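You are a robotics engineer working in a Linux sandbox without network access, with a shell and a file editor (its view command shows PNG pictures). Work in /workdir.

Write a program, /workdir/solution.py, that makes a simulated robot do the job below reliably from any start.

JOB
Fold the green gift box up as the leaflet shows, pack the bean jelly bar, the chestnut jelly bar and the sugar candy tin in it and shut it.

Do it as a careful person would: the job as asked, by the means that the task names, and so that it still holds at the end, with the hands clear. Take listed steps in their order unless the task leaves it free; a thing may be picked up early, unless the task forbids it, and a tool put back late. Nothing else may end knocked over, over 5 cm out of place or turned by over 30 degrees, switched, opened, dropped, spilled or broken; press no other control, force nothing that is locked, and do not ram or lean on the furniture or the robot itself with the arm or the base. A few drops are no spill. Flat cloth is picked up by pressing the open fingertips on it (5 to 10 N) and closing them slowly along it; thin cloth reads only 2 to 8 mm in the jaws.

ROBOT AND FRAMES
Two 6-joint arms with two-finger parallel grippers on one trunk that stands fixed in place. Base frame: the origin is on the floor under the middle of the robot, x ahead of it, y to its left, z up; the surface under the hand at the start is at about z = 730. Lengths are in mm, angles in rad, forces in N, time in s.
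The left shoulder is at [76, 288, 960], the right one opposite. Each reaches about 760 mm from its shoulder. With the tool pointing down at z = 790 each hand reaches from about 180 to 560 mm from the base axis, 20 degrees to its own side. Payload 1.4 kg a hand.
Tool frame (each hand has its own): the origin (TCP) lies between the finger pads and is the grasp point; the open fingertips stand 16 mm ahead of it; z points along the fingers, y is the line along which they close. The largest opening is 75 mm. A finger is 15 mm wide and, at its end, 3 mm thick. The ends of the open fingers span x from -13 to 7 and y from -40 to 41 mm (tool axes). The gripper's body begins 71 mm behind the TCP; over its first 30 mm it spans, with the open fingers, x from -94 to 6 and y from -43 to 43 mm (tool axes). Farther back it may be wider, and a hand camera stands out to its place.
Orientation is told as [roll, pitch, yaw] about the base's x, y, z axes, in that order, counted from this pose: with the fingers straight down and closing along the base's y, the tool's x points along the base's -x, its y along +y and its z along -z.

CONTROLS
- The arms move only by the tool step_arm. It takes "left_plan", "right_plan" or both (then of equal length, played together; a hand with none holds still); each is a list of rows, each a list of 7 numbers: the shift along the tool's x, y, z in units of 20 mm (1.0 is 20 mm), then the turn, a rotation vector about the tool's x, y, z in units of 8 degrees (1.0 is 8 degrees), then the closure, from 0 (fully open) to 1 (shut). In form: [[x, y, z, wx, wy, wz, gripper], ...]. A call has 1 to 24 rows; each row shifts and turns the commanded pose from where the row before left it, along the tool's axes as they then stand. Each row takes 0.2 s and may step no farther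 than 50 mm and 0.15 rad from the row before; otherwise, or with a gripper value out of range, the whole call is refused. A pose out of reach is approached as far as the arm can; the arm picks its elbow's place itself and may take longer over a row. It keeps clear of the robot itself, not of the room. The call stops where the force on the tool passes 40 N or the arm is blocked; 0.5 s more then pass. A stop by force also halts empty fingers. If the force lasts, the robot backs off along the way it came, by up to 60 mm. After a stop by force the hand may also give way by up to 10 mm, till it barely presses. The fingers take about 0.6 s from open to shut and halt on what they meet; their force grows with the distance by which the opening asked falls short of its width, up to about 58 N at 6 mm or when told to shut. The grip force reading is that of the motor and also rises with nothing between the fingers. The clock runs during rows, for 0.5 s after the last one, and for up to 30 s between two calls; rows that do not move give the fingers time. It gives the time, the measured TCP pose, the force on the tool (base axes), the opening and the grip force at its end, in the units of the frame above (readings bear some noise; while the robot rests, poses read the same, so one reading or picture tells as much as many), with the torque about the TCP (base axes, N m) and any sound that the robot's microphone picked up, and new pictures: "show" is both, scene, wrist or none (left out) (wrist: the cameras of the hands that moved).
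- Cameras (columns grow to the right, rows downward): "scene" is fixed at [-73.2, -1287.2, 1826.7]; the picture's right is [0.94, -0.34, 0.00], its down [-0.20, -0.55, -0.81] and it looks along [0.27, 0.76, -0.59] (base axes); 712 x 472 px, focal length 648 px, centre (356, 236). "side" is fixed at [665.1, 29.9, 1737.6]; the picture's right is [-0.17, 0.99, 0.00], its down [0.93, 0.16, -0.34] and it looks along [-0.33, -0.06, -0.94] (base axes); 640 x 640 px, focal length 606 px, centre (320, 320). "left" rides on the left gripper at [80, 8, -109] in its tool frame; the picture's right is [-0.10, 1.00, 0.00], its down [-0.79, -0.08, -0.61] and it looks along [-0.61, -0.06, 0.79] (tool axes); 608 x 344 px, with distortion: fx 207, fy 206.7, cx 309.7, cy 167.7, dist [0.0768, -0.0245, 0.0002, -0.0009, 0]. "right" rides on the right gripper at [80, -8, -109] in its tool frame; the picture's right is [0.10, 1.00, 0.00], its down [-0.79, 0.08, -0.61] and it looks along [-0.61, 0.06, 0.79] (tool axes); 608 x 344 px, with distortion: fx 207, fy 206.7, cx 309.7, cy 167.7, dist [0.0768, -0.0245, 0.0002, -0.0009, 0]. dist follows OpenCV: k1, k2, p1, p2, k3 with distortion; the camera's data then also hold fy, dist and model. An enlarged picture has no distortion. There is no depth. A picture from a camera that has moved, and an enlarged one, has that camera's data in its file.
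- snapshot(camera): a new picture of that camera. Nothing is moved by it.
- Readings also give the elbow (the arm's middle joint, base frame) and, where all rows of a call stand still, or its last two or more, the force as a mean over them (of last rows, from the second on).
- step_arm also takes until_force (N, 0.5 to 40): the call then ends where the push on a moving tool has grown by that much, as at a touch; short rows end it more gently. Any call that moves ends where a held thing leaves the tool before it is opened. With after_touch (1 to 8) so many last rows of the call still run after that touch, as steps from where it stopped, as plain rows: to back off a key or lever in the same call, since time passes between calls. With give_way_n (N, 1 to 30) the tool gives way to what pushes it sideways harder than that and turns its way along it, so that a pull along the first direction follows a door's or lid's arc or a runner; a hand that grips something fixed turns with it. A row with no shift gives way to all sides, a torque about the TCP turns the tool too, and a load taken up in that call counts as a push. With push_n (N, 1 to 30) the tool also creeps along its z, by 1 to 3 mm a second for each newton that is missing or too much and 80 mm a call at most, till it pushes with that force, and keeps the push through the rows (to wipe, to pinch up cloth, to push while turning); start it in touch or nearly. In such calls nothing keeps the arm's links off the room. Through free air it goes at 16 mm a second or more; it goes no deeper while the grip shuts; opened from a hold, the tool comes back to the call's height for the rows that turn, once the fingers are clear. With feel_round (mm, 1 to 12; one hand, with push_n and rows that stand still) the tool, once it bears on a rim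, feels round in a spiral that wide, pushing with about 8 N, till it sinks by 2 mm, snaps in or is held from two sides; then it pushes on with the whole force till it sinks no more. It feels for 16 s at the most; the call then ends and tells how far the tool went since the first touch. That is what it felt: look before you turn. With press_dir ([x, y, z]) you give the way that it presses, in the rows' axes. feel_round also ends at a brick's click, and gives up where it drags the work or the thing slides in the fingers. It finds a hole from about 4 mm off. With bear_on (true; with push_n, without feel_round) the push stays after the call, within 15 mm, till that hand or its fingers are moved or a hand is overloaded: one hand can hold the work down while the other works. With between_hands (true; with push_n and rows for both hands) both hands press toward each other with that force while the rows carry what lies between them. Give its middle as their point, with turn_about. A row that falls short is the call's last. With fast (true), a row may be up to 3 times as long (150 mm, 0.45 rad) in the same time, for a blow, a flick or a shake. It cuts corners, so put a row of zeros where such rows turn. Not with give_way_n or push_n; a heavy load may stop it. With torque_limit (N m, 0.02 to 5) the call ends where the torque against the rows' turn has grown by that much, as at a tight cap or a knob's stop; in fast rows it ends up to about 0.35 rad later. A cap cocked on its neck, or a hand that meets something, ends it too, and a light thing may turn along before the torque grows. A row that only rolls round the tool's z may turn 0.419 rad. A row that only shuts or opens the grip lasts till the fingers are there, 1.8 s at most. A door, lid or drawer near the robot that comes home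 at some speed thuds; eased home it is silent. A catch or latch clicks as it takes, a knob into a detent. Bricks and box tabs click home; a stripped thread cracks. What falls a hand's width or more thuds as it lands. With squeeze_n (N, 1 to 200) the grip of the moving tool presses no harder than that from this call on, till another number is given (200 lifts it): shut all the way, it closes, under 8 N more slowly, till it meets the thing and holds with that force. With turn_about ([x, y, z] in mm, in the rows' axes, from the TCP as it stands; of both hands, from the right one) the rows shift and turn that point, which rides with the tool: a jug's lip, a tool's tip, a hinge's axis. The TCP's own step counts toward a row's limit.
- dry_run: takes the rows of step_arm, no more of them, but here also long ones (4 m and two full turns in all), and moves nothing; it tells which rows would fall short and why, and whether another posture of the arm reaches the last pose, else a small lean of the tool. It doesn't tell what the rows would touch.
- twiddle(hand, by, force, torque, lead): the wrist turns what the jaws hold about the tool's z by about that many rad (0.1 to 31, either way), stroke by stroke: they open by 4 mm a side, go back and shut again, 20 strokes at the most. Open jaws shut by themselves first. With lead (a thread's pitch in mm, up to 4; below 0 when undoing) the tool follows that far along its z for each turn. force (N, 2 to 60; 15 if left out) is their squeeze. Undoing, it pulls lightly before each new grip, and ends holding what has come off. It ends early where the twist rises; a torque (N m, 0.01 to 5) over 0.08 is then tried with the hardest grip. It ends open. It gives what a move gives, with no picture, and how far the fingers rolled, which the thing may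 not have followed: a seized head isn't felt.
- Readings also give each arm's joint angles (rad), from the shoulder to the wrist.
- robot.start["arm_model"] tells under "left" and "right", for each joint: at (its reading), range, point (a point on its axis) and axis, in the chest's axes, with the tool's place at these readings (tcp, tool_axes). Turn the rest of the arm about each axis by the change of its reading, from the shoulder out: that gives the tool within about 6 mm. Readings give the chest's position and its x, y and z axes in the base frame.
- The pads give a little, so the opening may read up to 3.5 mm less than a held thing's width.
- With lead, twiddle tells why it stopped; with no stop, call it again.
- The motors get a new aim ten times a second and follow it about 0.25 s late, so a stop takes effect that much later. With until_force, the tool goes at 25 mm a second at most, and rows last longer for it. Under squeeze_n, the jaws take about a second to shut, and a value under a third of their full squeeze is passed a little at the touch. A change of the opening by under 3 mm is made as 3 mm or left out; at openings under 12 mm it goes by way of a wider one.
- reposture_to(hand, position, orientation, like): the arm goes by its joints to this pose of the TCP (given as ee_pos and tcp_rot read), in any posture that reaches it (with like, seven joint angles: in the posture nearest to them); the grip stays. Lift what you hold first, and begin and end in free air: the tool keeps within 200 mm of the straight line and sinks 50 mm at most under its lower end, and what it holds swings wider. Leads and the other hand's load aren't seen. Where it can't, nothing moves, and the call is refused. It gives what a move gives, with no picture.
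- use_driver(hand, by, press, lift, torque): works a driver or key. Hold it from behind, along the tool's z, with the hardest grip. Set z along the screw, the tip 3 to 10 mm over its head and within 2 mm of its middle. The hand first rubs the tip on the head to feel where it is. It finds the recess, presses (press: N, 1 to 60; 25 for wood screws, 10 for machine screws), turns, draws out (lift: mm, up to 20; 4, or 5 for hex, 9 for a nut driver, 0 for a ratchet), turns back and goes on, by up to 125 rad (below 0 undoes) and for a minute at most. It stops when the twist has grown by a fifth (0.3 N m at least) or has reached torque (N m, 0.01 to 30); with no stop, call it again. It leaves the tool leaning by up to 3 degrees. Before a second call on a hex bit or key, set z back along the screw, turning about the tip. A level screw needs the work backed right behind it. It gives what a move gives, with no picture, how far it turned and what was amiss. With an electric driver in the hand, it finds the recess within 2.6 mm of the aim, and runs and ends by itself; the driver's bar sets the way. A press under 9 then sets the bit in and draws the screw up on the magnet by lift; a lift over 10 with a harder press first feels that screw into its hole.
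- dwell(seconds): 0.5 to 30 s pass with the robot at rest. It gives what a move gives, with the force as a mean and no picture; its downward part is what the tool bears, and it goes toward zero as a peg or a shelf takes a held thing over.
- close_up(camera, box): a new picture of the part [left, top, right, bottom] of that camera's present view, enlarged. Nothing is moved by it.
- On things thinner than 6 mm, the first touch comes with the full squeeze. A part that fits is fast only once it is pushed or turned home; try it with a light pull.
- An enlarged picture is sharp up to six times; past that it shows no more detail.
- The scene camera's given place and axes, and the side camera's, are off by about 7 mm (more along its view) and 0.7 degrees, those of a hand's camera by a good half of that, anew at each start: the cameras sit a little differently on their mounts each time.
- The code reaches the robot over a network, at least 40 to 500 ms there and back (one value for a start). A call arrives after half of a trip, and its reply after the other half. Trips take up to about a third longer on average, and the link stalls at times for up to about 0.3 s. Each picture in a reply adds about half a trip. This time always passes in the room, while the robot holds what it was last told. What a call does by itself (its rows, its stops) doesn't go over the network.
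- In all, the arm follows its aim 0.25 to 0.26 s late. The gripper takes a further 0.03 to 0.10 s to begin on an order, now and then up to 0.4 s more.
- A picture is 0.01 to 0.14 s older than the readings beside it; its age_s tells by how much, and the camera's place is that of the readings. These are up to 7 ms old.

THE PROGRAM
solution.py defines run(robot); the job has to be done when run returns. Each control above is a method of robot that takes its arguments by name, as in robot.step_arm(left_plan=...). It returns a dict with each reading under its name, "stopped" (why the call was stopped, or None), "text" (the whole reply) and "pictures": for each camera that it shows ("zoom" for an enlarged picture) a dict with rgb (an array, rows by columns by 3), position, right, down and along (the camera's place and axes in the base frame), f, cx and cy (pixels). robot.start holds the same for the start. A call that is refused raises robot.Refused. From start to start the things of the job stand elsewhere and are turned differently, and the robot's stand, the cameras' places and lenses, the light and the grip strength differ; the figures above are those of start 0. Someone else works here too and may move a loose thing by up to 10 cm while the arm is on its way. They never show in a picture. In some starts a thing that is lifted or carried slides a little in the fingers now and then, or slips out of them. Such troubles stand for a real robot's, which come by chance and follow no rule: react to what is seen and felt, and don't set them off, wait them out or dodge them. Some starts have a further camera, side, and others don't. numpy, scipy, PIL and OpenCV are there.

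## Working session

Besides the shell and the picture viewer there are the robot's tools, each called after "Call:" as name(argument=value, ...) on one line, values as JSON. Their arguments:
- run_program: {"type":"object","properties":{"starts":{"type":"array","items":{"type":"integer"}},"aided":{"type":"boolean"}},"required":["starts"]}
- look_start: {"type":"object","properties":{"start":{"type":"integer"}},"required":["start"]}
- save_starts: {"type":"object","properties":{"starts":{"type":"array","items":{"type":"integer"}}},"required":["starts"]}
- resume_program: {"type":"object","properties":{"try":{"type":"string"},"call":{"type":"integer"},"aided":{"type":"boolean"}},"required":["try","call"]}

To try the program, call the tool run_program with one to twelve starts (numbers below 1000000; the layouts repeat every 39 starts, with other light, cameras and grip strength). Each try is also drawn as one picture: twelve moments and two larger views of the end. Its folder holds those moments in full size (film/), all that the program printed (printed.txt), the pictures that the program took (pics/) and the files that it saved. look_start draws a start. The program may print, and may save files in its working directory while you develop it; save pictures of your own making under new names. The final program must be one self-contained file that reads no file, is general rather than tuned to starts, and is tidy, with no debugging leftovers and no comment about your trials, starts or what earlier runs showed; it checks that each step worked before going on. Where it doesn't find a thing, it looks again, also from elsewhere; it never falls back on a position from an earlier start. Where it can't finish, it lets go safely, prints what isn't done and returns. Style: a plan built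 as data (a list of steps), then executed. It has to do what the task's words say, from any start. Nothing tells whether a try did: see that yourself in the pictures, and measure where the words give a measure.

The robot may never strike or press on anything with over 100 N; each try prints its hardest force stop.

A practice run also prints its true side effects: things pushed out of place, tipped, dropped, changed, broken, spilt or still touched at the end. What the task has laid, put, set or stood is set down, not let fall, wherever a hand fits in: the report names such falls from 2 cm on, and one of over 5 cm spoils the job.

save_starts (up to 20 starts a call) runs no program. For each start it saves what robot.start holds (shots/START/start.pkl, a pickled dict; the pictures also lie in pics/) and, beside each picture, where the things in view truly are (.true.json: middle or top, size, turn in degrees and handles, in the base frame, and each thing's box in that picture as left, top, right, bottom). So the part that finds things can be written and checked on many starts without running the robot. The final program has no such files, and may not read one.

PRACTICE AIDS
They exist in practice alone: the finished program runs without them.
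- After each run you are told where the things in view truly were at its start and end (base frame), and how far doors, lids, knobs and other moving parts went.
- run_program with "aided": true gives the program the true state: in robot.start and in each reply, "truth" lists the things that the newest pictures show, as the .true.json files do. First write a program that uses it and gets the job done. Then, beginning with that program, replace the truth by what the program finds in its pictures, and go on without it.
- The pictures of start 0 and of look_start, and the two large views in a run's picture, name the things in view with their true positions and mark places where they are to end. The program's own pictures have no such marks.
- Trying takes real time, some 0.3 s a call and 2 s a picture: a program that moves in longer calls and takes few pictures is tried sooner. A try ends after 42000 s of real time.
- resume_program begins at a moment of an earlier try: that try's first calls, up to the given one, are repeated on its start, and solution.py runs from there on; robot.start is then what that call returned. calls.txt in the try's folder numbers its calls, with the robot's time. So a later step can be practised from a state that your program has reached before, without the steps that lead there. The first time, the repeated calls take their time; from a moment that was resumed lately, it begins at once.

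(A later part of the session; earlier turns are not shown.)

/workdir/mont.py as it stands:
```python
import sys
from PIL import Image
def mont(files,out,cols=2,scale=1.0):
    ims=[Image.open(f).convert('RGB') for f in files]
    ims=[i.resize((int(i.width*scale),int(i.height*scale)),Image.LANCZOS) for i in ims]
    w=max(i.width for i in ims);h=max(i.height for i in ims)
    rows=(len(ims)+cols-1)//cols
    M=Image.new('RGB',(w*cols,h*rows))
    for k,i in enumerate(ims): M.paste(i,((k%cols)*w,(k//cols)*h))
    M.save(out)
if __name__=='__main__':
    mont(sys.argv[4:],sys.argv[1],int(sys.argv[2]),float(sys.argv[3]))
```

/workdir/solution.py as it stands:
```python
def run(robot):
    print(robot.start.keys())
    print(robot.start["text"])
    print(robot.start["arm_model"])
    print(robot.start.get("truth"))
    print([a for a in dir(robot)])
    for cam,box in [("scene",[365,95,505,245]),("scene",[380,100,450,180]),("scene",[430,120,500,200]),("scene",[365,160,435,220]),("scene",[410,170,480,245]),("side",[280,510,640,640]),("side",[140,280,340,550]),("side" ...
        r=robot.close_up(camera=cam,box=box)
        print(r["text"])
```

View /workdir/tmp/a.png

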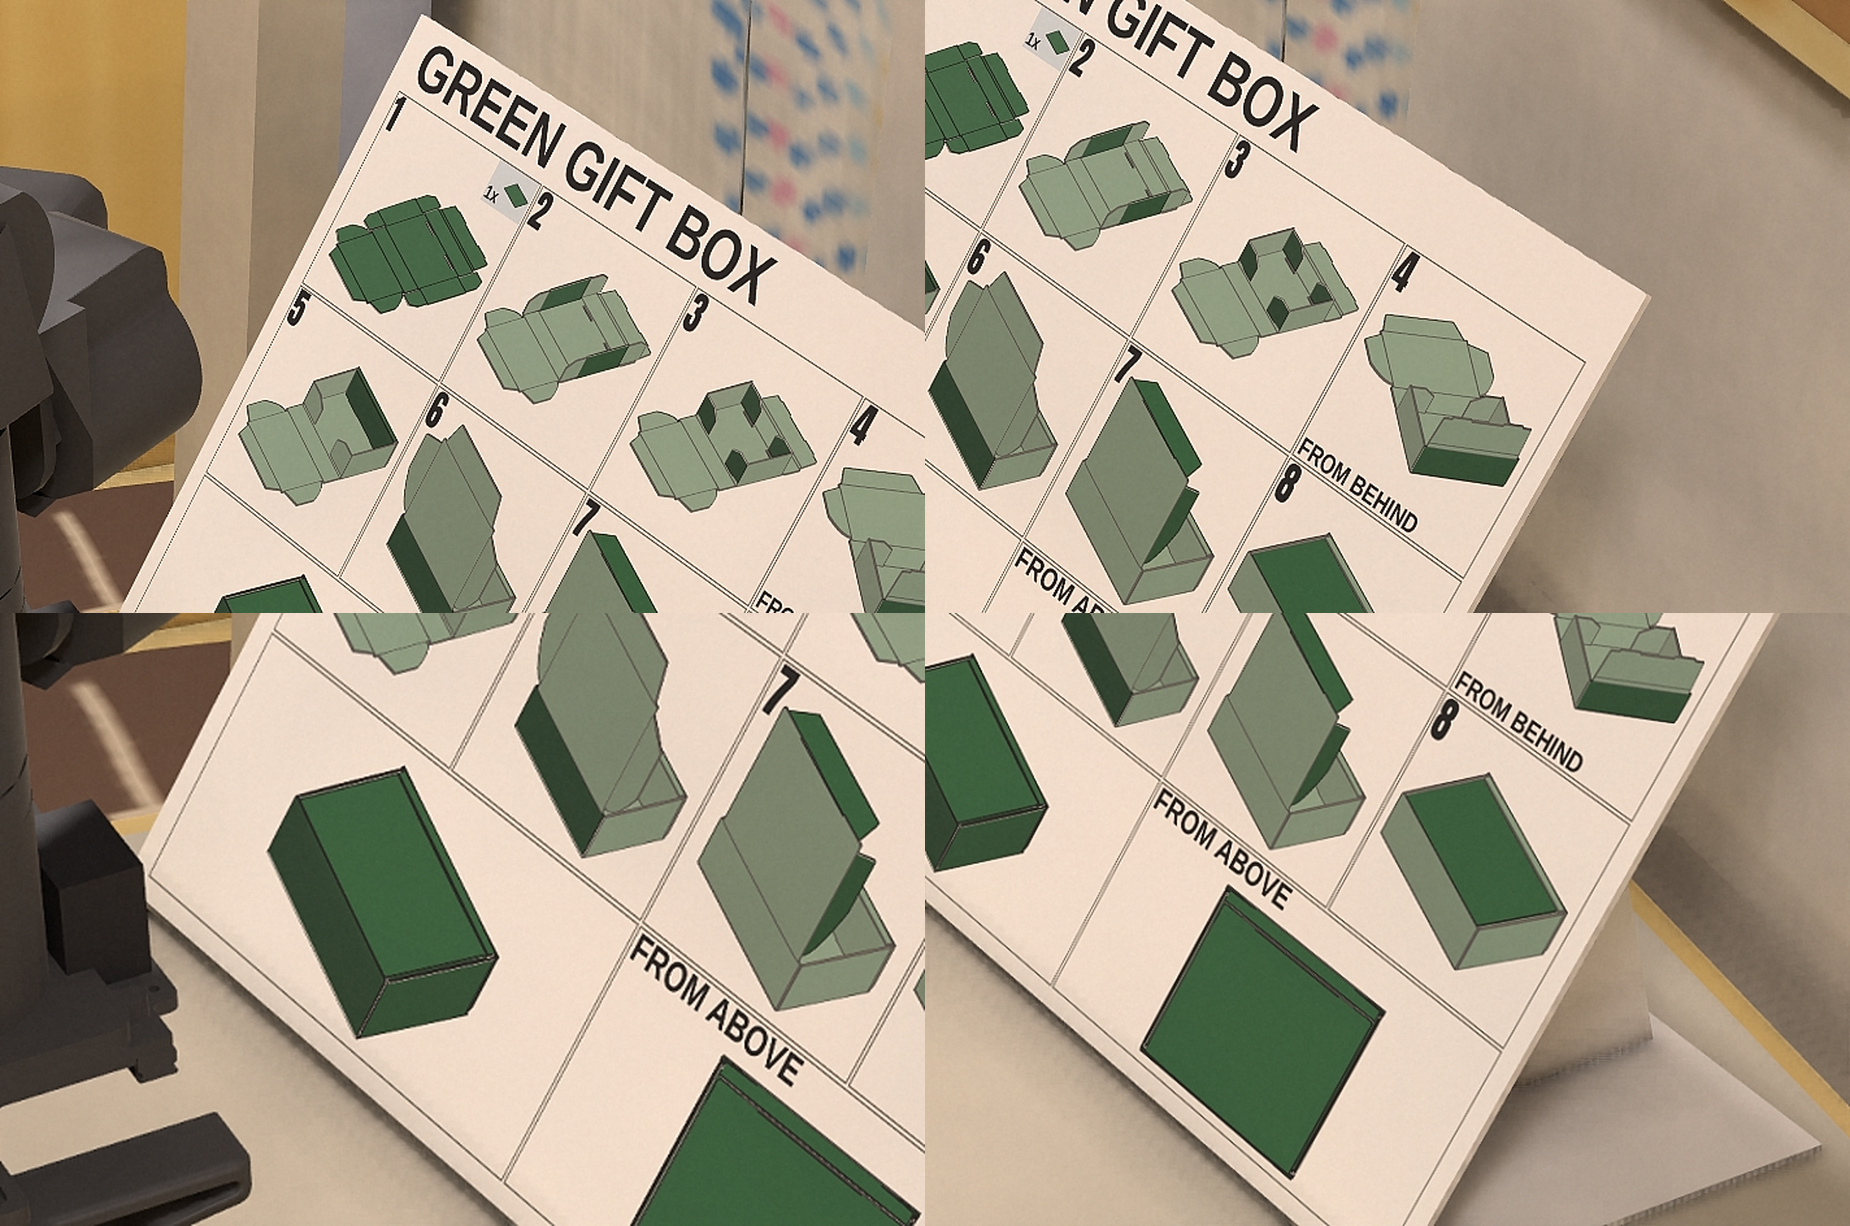

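View /workdir/tmp/b.png

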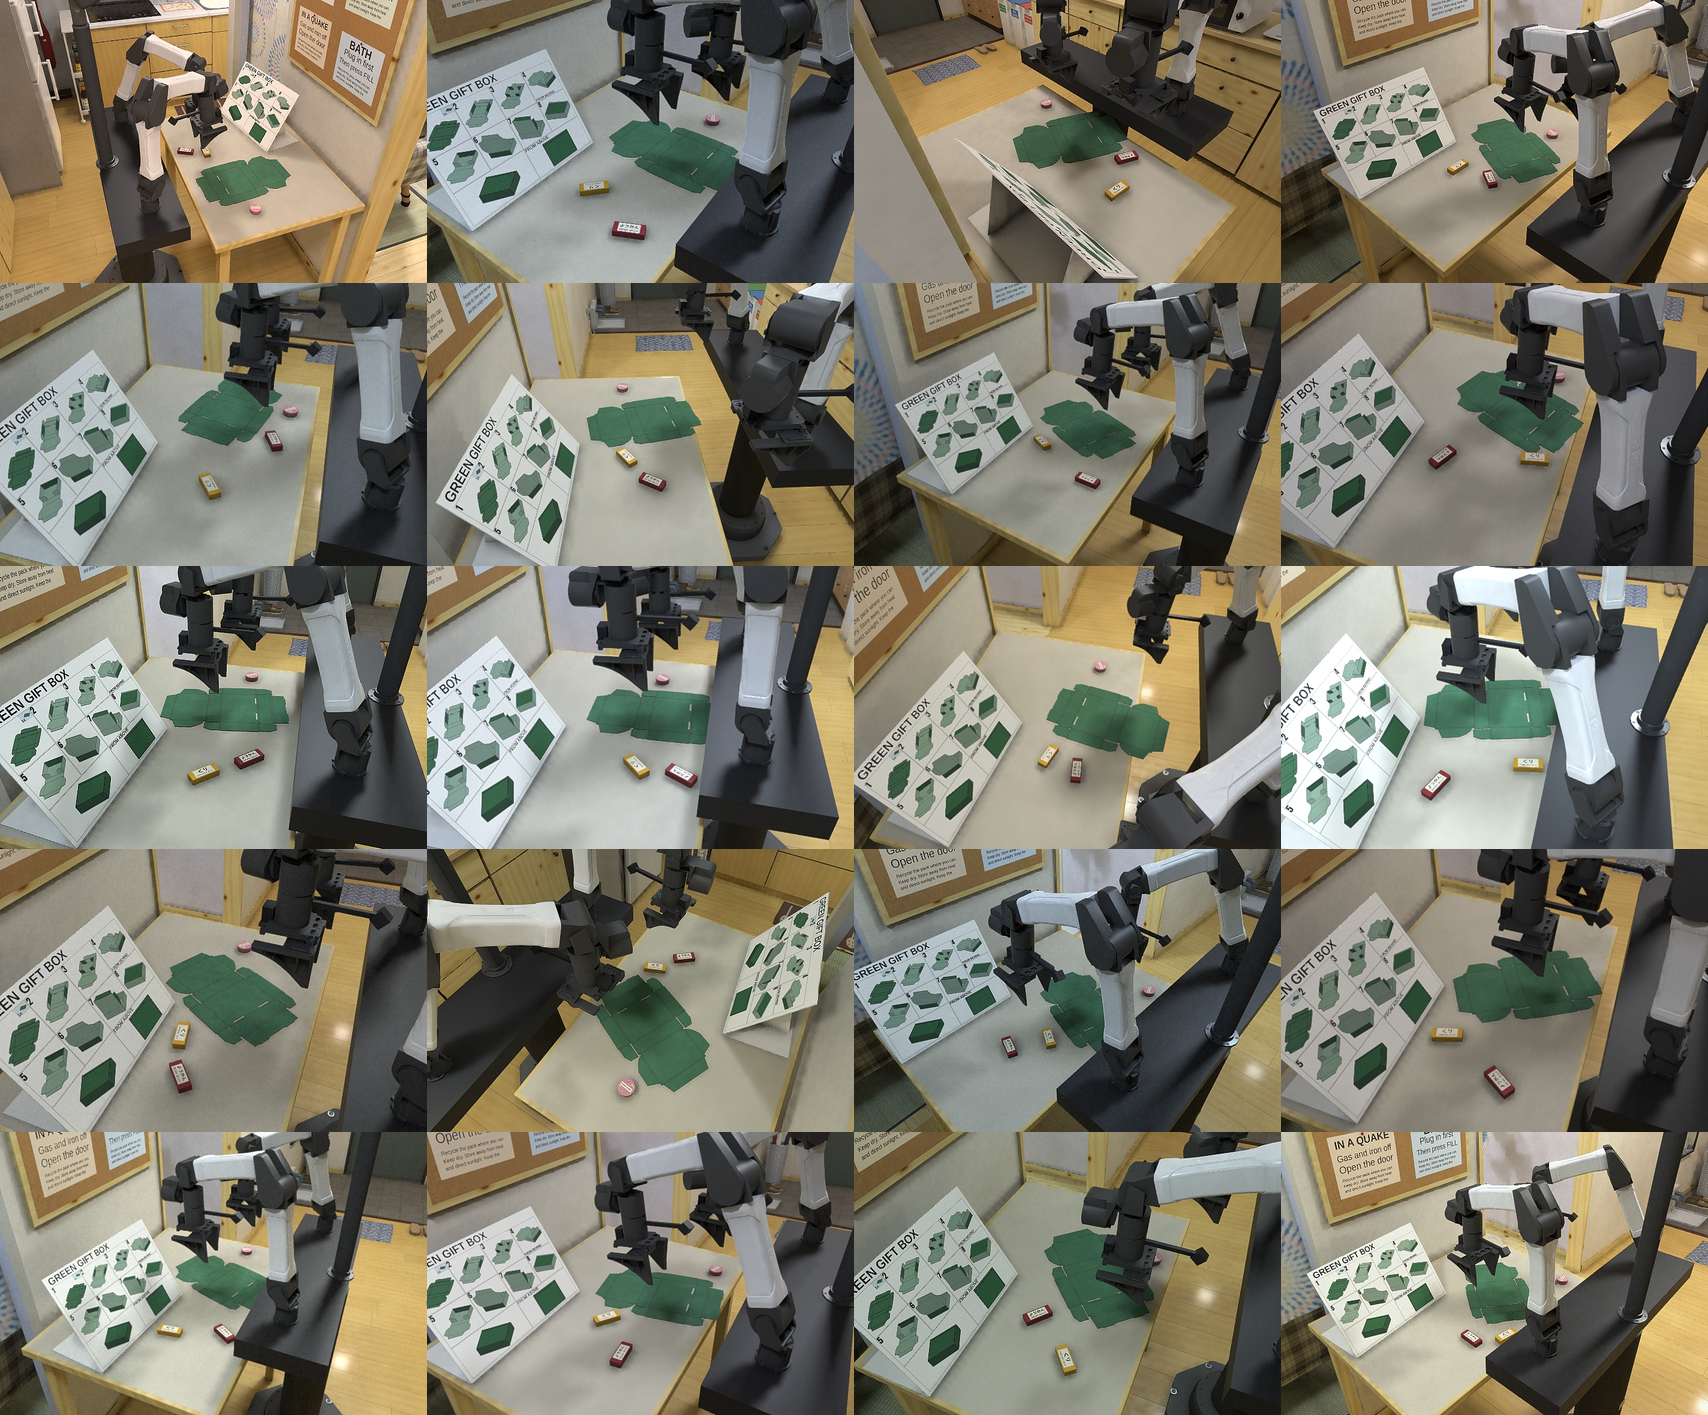

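```bash
cd /workdir; cat > topview.py <<'E'
import numpy as np, cv2, pickle
def proj(p,P):
    d=P-np.array(p['position'])
    x=d@np.array(p['right']);y=d@np.array(p['down']);z=d@np.array(p['along'])
    x=x/z;y=y/z
    if 'dist' in p and p['dist'] is not None:
        k1,k2,p1,p2,k3=p['dist'];r2=x*x+y*y;f=1+k1*r2+k2*r2*r2
        x,y=x*f+2*p1*x*y+p2*(r2+2*x*x),y*f+p1*(r2+2*y*y)+2*p2*x*y
    return np.stack([p['cx']+p['f']*x,p['cy']+p.get('fy',p['f'])*y],-1)
def top(p,z=731,x0=0,x1=900,y0=-500,y1=600,res=2.5):
    X,Y=np.meshgrid(np.arange(x1,x0,-res),np.arange(y1,y0,-res),indexing='ij')
    uv=proj(p,np.stack([X,Y,np.full_like(X,z)],-1)).astype(np.float32)
    return cv2.remap(p['rgb'],uv[...,0],uv[...,1],cv2.INTER_LINEAR)
if __name__=='__main__':
    ims=[]
    for s in range(20):
        st=pickle.load(open(f'shots/{s}/start.pkl','rb'))
        im=top(st['pictures']['side']).copy()
        cv2.putText(im,str(s),(5,25),0,0.9,(255,255,0),2)
        for x in range(0,900,100): cv2.line(im,(235,int((900-x)/2.5)),(245,int((900-x)/2.5)),(255,0,0),1)
        ims.append(im)
    M=np.vstack([np.hstack(ims[i:i+4]) for i in range(0,20,4)])
    cv2.imwrite('tmp/a.png',M[...,::-1])
E
python3 topview.py
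python3 - <<'E'
import json,pickle,numpy as np,collections
acc=collections.defaultdict(list)
for s in range(20):
    th={}
    for c in ['side','scene','left','right']:
        d=json.load(open(f'shots/{s}/pics/000_{c}.true.json'))
        for t in d['things']: th[t['name']]=t
    b=th['green gift box'];a=np.radians(b['yaw']+90)
    R=np.array([[np.cos(a),np.sin(a),0],[-np.sin(a),np.cos(a),0],[0,0,1]])
    for n,t in th.items():
        if 'box' not in n: 
            acc[n,'x'].append([0,0,0]);continue
        for k in ['centre','pivot','top']:
            if k in t: acc[n,k].append(R@(np.array(t[k])-b['centre']))
        if 'handles' in t: acc[n,'h'].append(R@(np.array(t['handles'][0])-b['centre']))
    st=pickle.load(open(f'shots/{s}/start.pkl','rb'))
    print(s,st['left_ee_pos'],st['right_ee_pos'],st['chest position'],[(c,np.round(p['position']).tolist(),p['rgb'].shape[:2],p['f']) for c,p in st['pictures'].items() if c in('side','scene')], st['pictures']['left']['f'],st['pictures']['left']['rgb'].shape)
for k,v in sorted(acc.items()): print(k,len(v),np.round(np.mean(v,0),1))
E
```

```text
0 [322.8, 74.3, 941.1] [289.9, -163.4, 988.2] [0.1, -0.1, 960.0] [('scene', [-73.0, -1287.0, 1827.0], (472, 712), 648.4), ('side', [665.0, 30.0, 1738.0], (640, 640), 605.6)] 207.0 (344, 608, 3)
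1 [310.0, 242.8, 991.0] [271.6, -20.9, 941.3] [-0.0, 0.0, 960.1] [('scene', [-34.0, 831.0, 1390.0], (472, 712), 635.3), ('side', [153.0, 216.0, 1791.0], (640, 640), 549.8)] 207.0 (344, 608, 3)
2 [309.7, 355.3, 1013.3] [271.1, -17.1, 941.3] [-0.0, 0.0, 960.1] [('scene', [799.0, 646.0, 1391.0], (472, 712), 471.5), ('side', [-113.0, 290.0, 2069.0], (640, 640), 878.9)] 207.0 (344, 608, 3)
3 [336.6, 206.2, 983.8] [272.1, -18.4, 941.0] [-0.0, -0.0, 959.8] [('scene', [-211.0, 972.0, 1568.0], (472, 712), 648.4), ('side', [617.0, 41.0, 1745.0], (640, 640), 495.9)] 207.0 (344, 608, 3)
4 [314.8, 108.2, 942.5] [313.7, -112.6, 942.8] [0.1, 0.1, 960.0] [('scene', [223.0, 879.0, 1392.0], (472, 712), 648.4), ('side', [448.0, -257.0, 2161.0], (640, 640), 855.7)] 207.0 (344, 608, 3)
5 [223.2, 500.1, 1003.5] [266.3, -62.2, 1001.7] [0.1, -0.2, 960.1] [('scene', [518.0, 925.0, 1406.0], (472, 712), 514.0), ('side', [-238.0, -1023.0, 1822.0], (640, 640), 879.2)] 207.0 (344, 608, 3)
6 [335.4, 206.4, 969.1] [321.5, -92.9, 941.6] [-0.1, -0.1, 960.0] [('scene', [-76.0, 1126.0, 1529.0], (472, 712), 648.4), ('side', [80.0, -100.0, 2093.0], (640, 640), 879.2)] 207.0 (344, 608, 3)
7 [269.6, 45.2, 941.8] [328.5, -218.3, 941.5] [0.1, 0.1, 960.0] [('scene', [153.0, 689.0, 1527.0], (472, 712), 644.0), ('side', [172.0, 22.0, 1823.0], (640, 640), 656.9)] 207.0 (344, 608, 3)
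8 [362.2, 156.0, 942.5] [317.4, -101.7, 942.6] [-0.1, -0.2, 959.9] [('scene', [182.0, 875.0, 1350.0], (472, 712), 598.2), ('side', [59.0, 48.0, 1777.0], (640, 640), 688.9)] 207.0 (344, 608, 3)
9 [298.4, 257.2, 997.8] [271.5, -35.0, 942.0] [0.0, -0.0, 960.1] [('scene', [151.0, 928.0, 1391.0], (472, 712), 638.2), ('side', [564.0, 69.0, 1760.0], (640, 640), 544.1)] 207.0 (344, 608, 3)
10 [281.4, 571.4, 942.5] [324.5, -71.4, 941.8] [-0.0, -0.2, 960.0] [('scene', [418.0, 743.0, 1588.0], (472, 712), 539.5), ('side', [38.0, 351.0, 2042.0], (640, 640), 772.5)] 207.0 (344, 608, 3)
11 [327.4, 62.8, 942.4] [318.4, -232.7, 975.2] [-0.0, -0.1, 959.9] [('scene', [146.0, 679.0, 1487.0], (472, 712), 630.9), ('side', [-421.0, 1052.0, 1971.0], (640, 640), 879.2)] 207.0 (344, 608, 3)
12 [276.0, 187.7, 1014.7] [264.9, -63.2, 986.8] [-0.0, 0.1, 960.0] [('scene', [236.0, 742.0, 1409.0], (472, 712), 618.6), ('side', [675.0, 94.0, 1722.0], (640, 640), 561.6)] 207.0 (344, 608, 3)
13 [298.7, 338.7, 942.5] [272.1, 4.1, 940.9] [0.1, -0.2, 960.1] [('scene', [612.0, -295.0, 1550.0], (472, 712), 506.3), ('side', [106.0, 111.0, 1728.0], (640, 640), 679.2)] 207.0 (344, 608, 3)
14 [356.7, 311.7, 966.1] [272.4, -8.2, 940.6] [0.0, -0.1, 960.1] [('scene', [-159.0, 714.0, 1546.0], (472, 712), 545.2), ('side', [204.0, 279.0, 2193.0], (640, 640), 673.2)] 207.0 (344, 608, 3)
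15 [320.5, 226.6, 983.5] [267.7, -44.9, 940.6] [0.1, 0.0, 959.9] [('scene', [201.0, 808.0, 1484.0], (472, 712), 648.4), ('side', [605.0, 136.0, 1757.0], (640, 640), 566.6)] 207.0 (344, 608, 3)
16 [309.8, 246.5, 987.6] [268.9, -49.4, 978.7] [-0.0, -0.1, 960.0] [('scene', [-78.0, 1144.0, 1546.0], (472, 712), 648.4), ('side', [505.0, -8.0, 1763.0], (640, 640), 665.1)] 207.0 (344, 608, 3)
17 [358.1, 224.7, 939.3] [271.4, -29.3, 940.9] [0.0, -0.2, 960.1] [('scene', [35.0, 874.0, 1390.0], (472, 712), 591.0), ('side', [646.0, 175.0, 2142.0], (640, 640), 860.3)] 207.0 (344, 608, 3)
18 [378.3, 324.1, 941.4] [270.5, -24.8, 942.6] [0.2, 0.1, 960.1] [('scene', [299.0, 890.0, 1541.0], (472, 712), 648.4), ('side', [300.0, 286.0, 1802.0], (640, 640), 662.2)] 207.0 (344, 608, 3)
19 [313.8, 277.4, 975.7] [327.3, -66.5, 942.2] [0.0, 0.0, 959.8] [('scene', [-367.0, 964.0, 1610.0], (472, 712), 648.4), ('side', [-31.0, 95.0, 2124.0], (640, 640), 879.2)] 207.0 (344, 608, 3)
('bean jelly bar', 'x') 20 [0. 0. 0.]
('chestnut jelly bar', 'x') 20 [0. 0. 0.]
('green gift box', 'centre') 20 [0. 0. 0.]
('green gift box back wall', 'centre') 20 [79.8 -0.1  0. ]
('green gift box back wall', 'pivot') 20 [59.2  0.1  0. ]
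('green gift box front wall', 'centre') 20 [-79.7  -0.1   0. ]
('green gift box front wall', 'pivot') 20 [-59.1  -0.    0. ]
('green gift box inner wall', 'centre') 18 [-127.2    0.     0. ]
('green gift box inner wall', 'h') 18 [-1.391e+02  1.000e-01  0.000e+00]
('green gift box inner wall', 'pivot') 18 [-106.9    0.     0. ]
('green gift box inside', 'top') 20 [ 1.8 -0.   2. ]
('green gift box left back ear', 'centre') 16 [ 79.1 101.9   0. ]
('green gift box left back ear', 'h') 16 [96.3 93.4  0. ]
('green gift box left back ear', 'pivot') 16 [ 55.9 102.8   0. ]
('green gift box left front ear', 'centre') 17 [-81.2 102.    0. ]
('green gift box left front ear', 'h') 17 [-100.9   93.4    0. ]
('green gift box left front ear', 'pivot') 17 [-55.7 102.7   0. ]
('green gift box left lid wing', 'centre') 6 [156.9  91.7   0. ]
('green gift box left lid wing', 'h') 6 [166.2 102.1   0. ]
('green gift box left lid wing', 'pivot') 6 [154.5  76.9   0. ]
('green gift box left side', 'centre') 19 [  0.  102.2   0. ]
('green gift box left side', 'pivot') 19 [ 0.  81.6  0. ]
('green gift box lid', 'centre') 9 [154.4  -0.2   0. ]
('green gift box lid', 'pivot') 9 [100.   -0.2   0. ]
('green gift box lid flap', 'centre') 2 [224.9  -0.4   0. ]
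('green gift box lid flap', 'h') 2 [233.   -0.6   0. ]
('green gift box lid flap', 'pivot') 2 [208.7  -0.6   0. ]
('green gift box right back ear', 'centre') 20 [  79.1 -101.8    0. ]
('green gift box right back ear', 'h') 20 [ 96.3 -97.8   0. ]
('green gift box right back ear', 'pivot') 20 [  55.7 -102.8    0. ]
('green gift box right front ear', 'centre') 19 [ -81.3 -101.9    0. ]
('green gift box right front ear', 'h') 19 [-100.9  -97.8    0. ]
('green gift box right front ear', 'pivot') 19 [ -55.7 -102.7    0. ]
('green gift box right lid wing', 'centre') 15 [156.7 -91.9   0. ]
('green gift box right lid wing', 'h') 15 [ 166. -102.    0.]
('green gift box right lid wing', 'pivot') 15 [154.4 -77.    0. ]
('green gift box right side', 'centre') 20 [ 1.000e-01 -1.021e+02  0.000e+00]
('green gift box right side', 'pivot') 20 [ -0.  -81.5   0. ]
('green gift box wall top', 'centre') 19 [-103.7    0.     0. ]
('green gift box wall top', 'pivot') 19 [-100.    0.    0.]
('sugar candy tin', 'x') 20 [0. 0. 0.]
```

View /workdir/tmp/a.png

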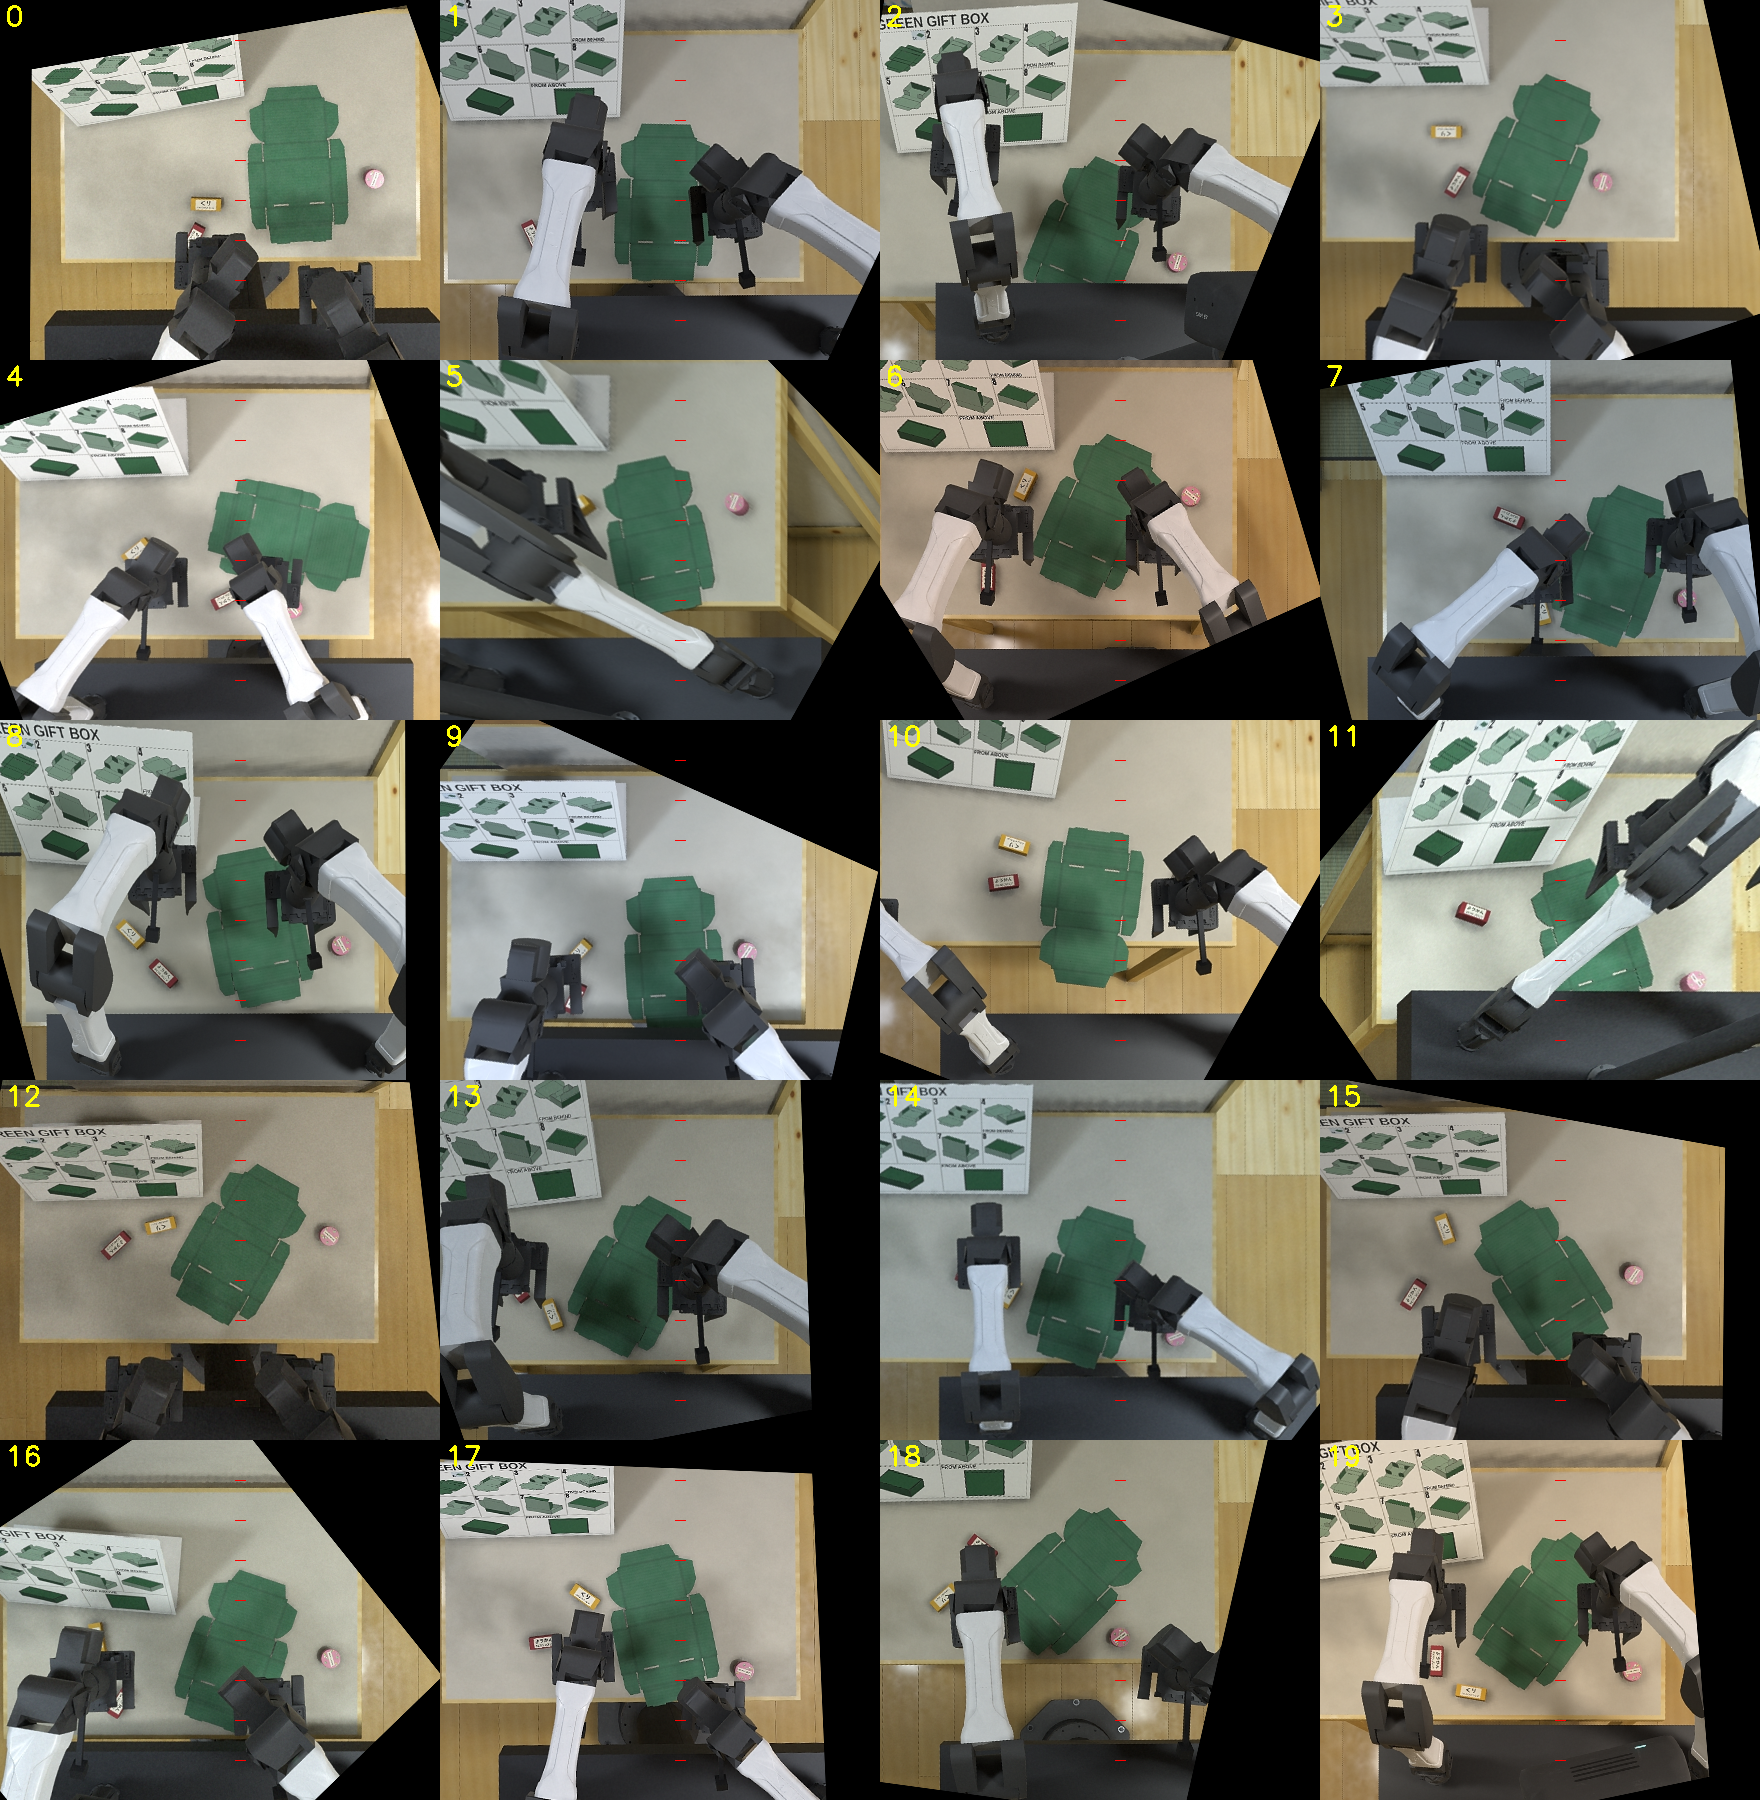

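```bash
cd /workdir; pip list 2>/dev/null | head -30; which gcc g++ cc; mkdir -p dev; cat > dev/lib0.py <<'E'
import numpy as np, cv2, json, pickle, time
from scipy.spatial.transform import Rotation as Rot, Slerp
np.set_printoptions(precision=1,suppress=True,linewidth=170)
DOWN=np.diag([-1.,1.,-1.])
def rx(a): return Rot.from_euler('x',a,degrees=True).as_matrix()
def ry(a): return Rot.from_euler('y',a,degrees=True).as_matrix()
def rz(a): return Rot.from_euler('z',a,degrees=True).as_matrix()
def rpy2R(r): return Rot.from_euler('xyz',r).as_matrix()@DOWN
def R2rpy(R): return Rot.from_matrix(R@DOWN).as_euler('xyz')
def rv(R): return Rot.from_matrix(R).as_rotvec()
def Rv(v): return Rot.from_rotvec(v).as_matrix()
A=lambda *a: np.array(a,float)
class Bot:
    def __init__(s,robot):
        s.r=robot; s.last=robot.start
        s.cmd={h:s.meas(h) for h in('left','right')}
        s.grip={h:1-s.last[h+'_grip_width']/75 for h in('left','right')}
        s.grip={h:min(1,max(0,g)) for h,g in s.grip.items()}
    def meas(s,h): return np.array(s.last[h+'_ee_pos']),rpy2R(s.last[h+'_tcp_rot'])
    def rows(s,h,wps,ns):
        p,R=s.cmd[h];g=s.grip[h];out=[]
        for (p1,R1,g1),n in zip(wps,ns):
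            w=rv(R.T@R1)/n; d=(np.array(p1)-p)/n
            for i in range(n):
                out.append([*(R.T@d/20),*(np.degrees(w)/8),g1]); R=R@Rv(w); p=p+d
            g=g1
        s.cmd[h]=(p,R);s.grip[h]=g
        return [[float(x) for x in r] for r in out]
    def go(s,left=None,right=None,v=40,w=7,hold=0,tag='',**kw):
        plans={h:(x if isinstance(x,list) else [x]) for h,x in(('left',left),('right',right)) if x is not None}
        ns=None
        for h,wps in plans.items():
            p,R=s.cmd[h];n=[]
            for p1,R1,g1 in wps:
                n.append(int(max(1,np.ceil(np.linalg.norm(p1-p)/v),np.ceil(np.degrees(np.linalg.norm(rv(R.T@R1)))/w))));p,R=np.array(p1),R1
            ns=n if ns is None else list(np.maximum(ns,n))
        rows={h:s.rows(h,wps,ns) for h,wps in plans.items()}
        for h in rows: rows[h]+=[[0]*6+[s.grip[h]]]*hold
        N=len(next(iter(rows.values())))
        for i in range(0,N,24):
            s.last=s.r.step_arm(**{h+'_plan':r[i:i+24] for h,r in rows.items()},**kw)
            if s.last['stopped']: print('STOP',s.last['stopped']);break
        for h in plans: s.rep(h,tag)
        return s.last
    def rep(s,h,tag=''):
        p,R=s.meas(h)
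        print(tag,f"t={s.last['t']:.1f}",h,'at',p,'err',p-s.cmd[h][0],'rot',np.degrees(rv(R@s.cmd[h][1].T)),'F',s.last[h+'_contact_force'],'w',s.last[h+'_grip_width'],'q',np.round(np.degrees(s.last[h+'_joint angles'])).astype(int).tolist())
    def zoom(s,cam,P,half):
        p=s.r.start['pictures'][cam] if cam in s.r.start.get('pictures',{}) else s.cams[cam]
        uv=proj(p,np.array(P));d=(np.array(P)-p['position'])@np.array(p['along']);k=half*p['f']/d
        H,W=p['rgb'].shape[:2]
        return s.r.close_up(camera=cam,box=[int(max(0,uv[0]-k)),int(max(0,uv[1]-k)),int(min(W,uv[0]+k)),int(min(H,uv[1]+k))])
def proj(p,P):
    d=P-np.array(p['position'])
    x=d@np.array(p['right']);y=d@np.array(p['down']);z=d@np.array(p['along'])
    x=x/z;y=y/z
    if p.get('dist') is not None:
        k1,k2,p1,p2,k3=p['dist'];r2=x*x+y*y;f=1+k1*r2+k2*r2*r2
        x,y=x*f+2*p1*x*y+p2*(r2+2*x*x),y*f+p1*(r2+2*y*y)+2*p2*x*y
    return np.stack([p['cx']+p['f']*x,p['cy']+p.get('fy',p['f'])*y],-1)
E
cat > dev/e1.py <<'E'
def run(robot):
    import os
    b=Bot(robot)
    b.go(left=(A(300,400,1000),DOWN,0),right=(A(400,-50,850),DOWN,0))
    print(b.last['text'])
    for i in range(3): b.go(right=(A(400,-50,850),DOWN,0),hold=2)
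    b.go(right=(A(480,-50,900),ry(-90)@DOWN,0))
    b.zoom('side',A(420,-50,900),130); b.zoom('scene',A(420,-50,900),130)
    b.go(right=(A(480,-50,900),ry(-90)@DOWN,1),hold=3)
    b.zoom('side',A(420,-50,900),130); robot.snapshot(camera='right')
    b.go(right=(A(480,-50,900),rx(90)@ry(-90)@DOWN,1),hold=3)
    b.zoom('side',A(420,-50,900),130); b.zoom('scene',A(420,-50,900),130)
    b.go(right=(A(480,-50,900),rx(90)@ry(-90)@DOWN,0),hold=3)
    b.zoom('scene',A(420,-50,900),130); robot.snapshot(camera='right')
    print(robot.dry_run(right_plan=[[0,0,20,0,0,0,0]])['text'])
E
cat dev/lib0.py dev/e1.py > solution.py
```

```text
which: no gcc in (/usr/local/sbin:/usr/local/bin:/usr/sbin:/usr/bin:/sbin:/bin)
which: no g++ in (/usr/local/sbin:/usr/local/bin:/usr/sbin:/usr/bin:/sbin:/bin)
which: no cc in (/usr/local/sbin:/usr/local/bin:/usr/sbin:/usr/bin:/sbin:/bin)
```

Call:
run_program(starts=[16], aided=true)

```text
start 16: the program ran to its end; ended at 17 s after 17 calls; force stops 0; side effects: none; picture: runs/003_start16/film.png
truly, at the start (base frame, mm): green gift box middle [322.0, 27.0, 731.0], turned -109.0 degrees; bean jelly bar middle [241.0, 302.0, 739.0], turned 149.0 degrees; green gift box inside top [324.0, 26.0, 733.0], turned -109.0 degrees; chestnut jelly bar middle [401.0, 359.0, 739.0], turned -171.0 degrees; sugar candy tin middle [350.0, -218.0, 739.0], turned 16.0 degrees; green gift box right side middle [290.0, -70.0, 731.0], turned to 0.0 degrees (shut 90.0, open 0.0); green gift box right front ear middle [213.0, -44.0, 731.0], turned to -0.0 degrees (shut 90.0, open 0.0); green gift box front wall middle [247.0, 52.0, 731.0], turned to -0.0 degrees (shut 90.0, open 0.0); green gift box right back ear middle [365.0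, -95.0, 731.0], turned to 0.0 degrees (shut 90.0, open 0.0); green gift box wall top middle [224.0, 60.0, 731.0], turned to -0.0 degrees (shut 90.0, open 0.0); green gift box left front ear middle [278.0, 149.0, 731.0], turned to -0.0 degrees (shut 90.0, open 0.0); green gift box inner wall middle [202.0, 67.0, 731.0], turned to 0.0 degrees (shut 90.0, open 0.0); green gift box back wall middle [398.0, 1.0, 731.0], turned to -0.0 degrees (shut 90.0, open 0.0); green gift box left side middle [355.0, 123.0, 731.0], turned to 0.0 degrees (shut 90.0, open 0.0); green gift box right lid wing middle [441.0, -111.0, 731.0], turned to 0.0 degrees (shut 90.0, open 0.0); green gift box lid middle [469.0, -23.0, 731.0], turned to -0.0 degrees (shut 90.0, open 0.0)
truly, at the end (base frame, mm): green gift box middle [322.0, 27.0, 731.0], turned -109.0 degrees; bean jelly bar middle [241.0, 302.0, 739.0], turned 149.0 degrees; green gift box inside top [324.0, 26.0, 733.0], turned -109.0 degrees; chestnut jelly bar middle [401.0, 359.0, 739.0], turned -171.0 degrees; sugar candy tin middle [350.0, -218.0, 739.0], turned 16.0 degrees; green gift box lid middle [469.0, -23.0, 731.0], turned to -0.0 degrees (shut 90.0, open 0.0); green gift box lid flap middle [535.0, -45.0, 731.0], turned to 0.0 degrees (shut 90.0, open 0.0); green gift box right lid wing middle [441.0, -111.0, 731.0], turned to 0.0 degrees (shut 90.0, open 0.0); green gift box back wall middle [398.0, 1.0, 731.0], turned to -0.0 degrees (shut 90.0, open 0.0); green gift box left lid wing middle [500.0, 63.0, 731.0], turned to 0.0 degrees (shut 90.0, open 0.0); green gift box right back ear middle [365.0, -95.0, 731.0], turned to 0.0 degrees (shut 90.0, open 0.0); green gift box left back ear middle [430.0, 98.0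, 731.0], turned to 0.0 degrees (shut 90.0, open 0.0); green gift box right side middle [290.0, -70.0, 731.0], turned to 0.0 degrees (shut 90.0, open 0.0); green gift box left side middle [355.0, 123.0, 731.0], turned to 0.0 degrees (shut 90.0, open 0.0); green gift box front wall middle [247.0, 52.0, 731.0], turned to -0.0 degrees (shut 90.0, open 0.0); green gift box right front ear middle [213.0, -44.0, 731.0], turned to -0.0 degrees (shut 90.0, open 0.0)
truly, parts that move: green gift box right side turns from 90 (shut) to 0 (open) degrees: 0 at the start, 0 to 0 on the way, 0 at the end; green gift box right front ear turns from 90 (shut) to 0 (open) degrees: -0 at the start, -0 to -0 on the way, -0 at the end; green gift box front wall turns from 90 (shut) to 0 (open) degrees: -0 at the start, -0 to -0 on the way, -0 at the end; green gift box right back ear turns from 90 (shut) to 0 (open) degrees: 0 at the start, 0 to 0 on the way, 0 at the end; green gift box wall top turns from 90 (shut) to 0 (open) degrees: -0 at the start, -0 to -0 on the way, -0 at the end; green gift box left front ear turns from 90 (shut) to 0 (open) degrees: -0 at the start, -0 to -0 on the way, -0 at the end; green gift box inner wall turns from 90 (shut) to 0 (open) degrees: 0 at the start, 0 to 0 on the way, 0 at the end; green gift box back wall turns from 90 (shut) to 0 (open) degrees: -0 at the start, -0 to -0 on the way, -0 at the end
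 t=1.7 left at [297.2 400.1 998.4] err [-2.8  0.1 -1.6] rot [ 0.5 -0.3  0.1] F [-1.9, -0.8, -0.5] w 75.0 q [-19, 5, 0, 95, 80, 90, -19]
 t=1.7 right at [394.5 -49.6 851.4] err [-5.5  0.4  1.4] rot [-0.  -0.1 -0.1] F [-5.5, -3.2, -1.7] w 75.0 q [34, 45, 0, 71, 64, 90, 34]
t: 1.7
left_ee_pos: [297.2, 400.1, 998.4]
left_tcp_rot: [0.009, -0.005, 0.002]
left_contact_force: [-1.9, -0.8, -0.5]
left_moment: [0.04, -0.01, 0.01]
left_grip_width: 75.0
left_grip_force: 0.2
left_joint angles: [-0.339, 0.094, 0.0, 1.653, 1.388, 1.578, -0.337]
left_elbow: [101.8, 315.0, 1223.0]
right_ee_pos: [394.5, -49.6, 851.4]
right_tcp_rot: [0.0, -0.002, -0.002]
right_contact_force: [-5.5, -3.2, -1.7]
right_moment: [-0.07, 0.01, -0.05]
right_grip_width: 75.0
right_grip_force: 0.1
right_joint angles: [0.585, 0.787, 0.0, 1.243, 1.11, 1.571, 0.585]
right_elbow: [233.1, -186.1, 1145.9]
left joints allow a turn about the tool's z of: [1.745, -2.443]
right joints allow a turn about the tool's z of: [1.396, -2.793]
chest position: [-0.0, -0.1, 960.0]
chest axes: [[1.0, 0.0, 0.0], [0.0, 1.0, 0.0], [0.0, 0.0, 1.0]]
 t=3.0 right at [394.4 -49.5 851.6] err [-5.6  0.5  1.6] rot [-0.  -0.1 -0.1] F [-2.0, -0.6, 0.3] w 75.0 q [34, 45, 0, 71, 64, 90, 34]
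 t=4.2 right at [394.4 -49.5 851.6] err [-5.6  0.5  1.6] rot [-0.  -0.1 -0.1] F [-0.9, -0.7, 0.0] w 75.0 q [34, 45, 0, 71, 64, 90, 34]
 t=5.4 right at [394.4 -49.5 851.6] err [-5.6  0.5  1.6] rot [-0.  -0.1 -0.1] F [-1.3, -1.3, 0.3] w 75.0 q [34, 45, 0, 71, 64, 90, 34]
 t=8.7 right at [480.8 -49.  899.6] err [ 0.8  1.  -0.4] rot [ 0.1 -0.   0.2] F [-0.3, -1.7, 1.9] w 75.0 q [45, 36, 0, 132, -79, 134, 0]
 t=10.9 right at [480.7 -49.6 898.4] err [ 0.7  0.4 -1.6] rot [0.2 0.1 0.2] F [0.0, 0.1, 0.3] w 0.0 q [45, 36, 0, 133, -79, 134, 0]
 t=14.1 right at [481.4 -48.7 902.3] err [1.4 1.3 2.3] rot [-17.5   0.7  -0.1] F [-0.5, -0.9, 0.5] w 0.0 q [39, 40, 0, 138, -88, 130, 73]
 t=16.3 right at [481.4 -48.8 903. ] err [1.4 1.2 3. ] rot [-17.1   0.6   0. ] F [-0.9, -0.1, 0.2] w 75.0 q [39, 40, 0, 138, -88, 129, 73]
right hand would fall short: row 1 (row 1: the arm is stretched; short by 82.0 mm and 0.0 rad; no clear posture reaches the last pose from here)
```

```bash
cd /workdir; ls runs/003_start16/pics/*.png; python3 mont.py tmp/a.png 3 1 $(ls runs/003_start16/pics/*.png | grep -v /000_)
```

```text
runs/003_start16/pics/000_left.png
runs/003_start16/pics/000_right.png
runs/003_start16/pics/000_scene.png
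runs/003_start16/pics/000_side.png
runs/003_start16/pics/007_zoom.png
runs/003_start16/pics/008_zoom.png
runs/003_start16/pics/011_zoom.png
runs/003_start16/pics/012_right.png
runs/003_start16/pics/014_zoom.png
runs/003_start16/pics/015_zoom.png
runs/003_start16/pics/018_zoom.png
runs/003_start16/pics/019_right.png
```

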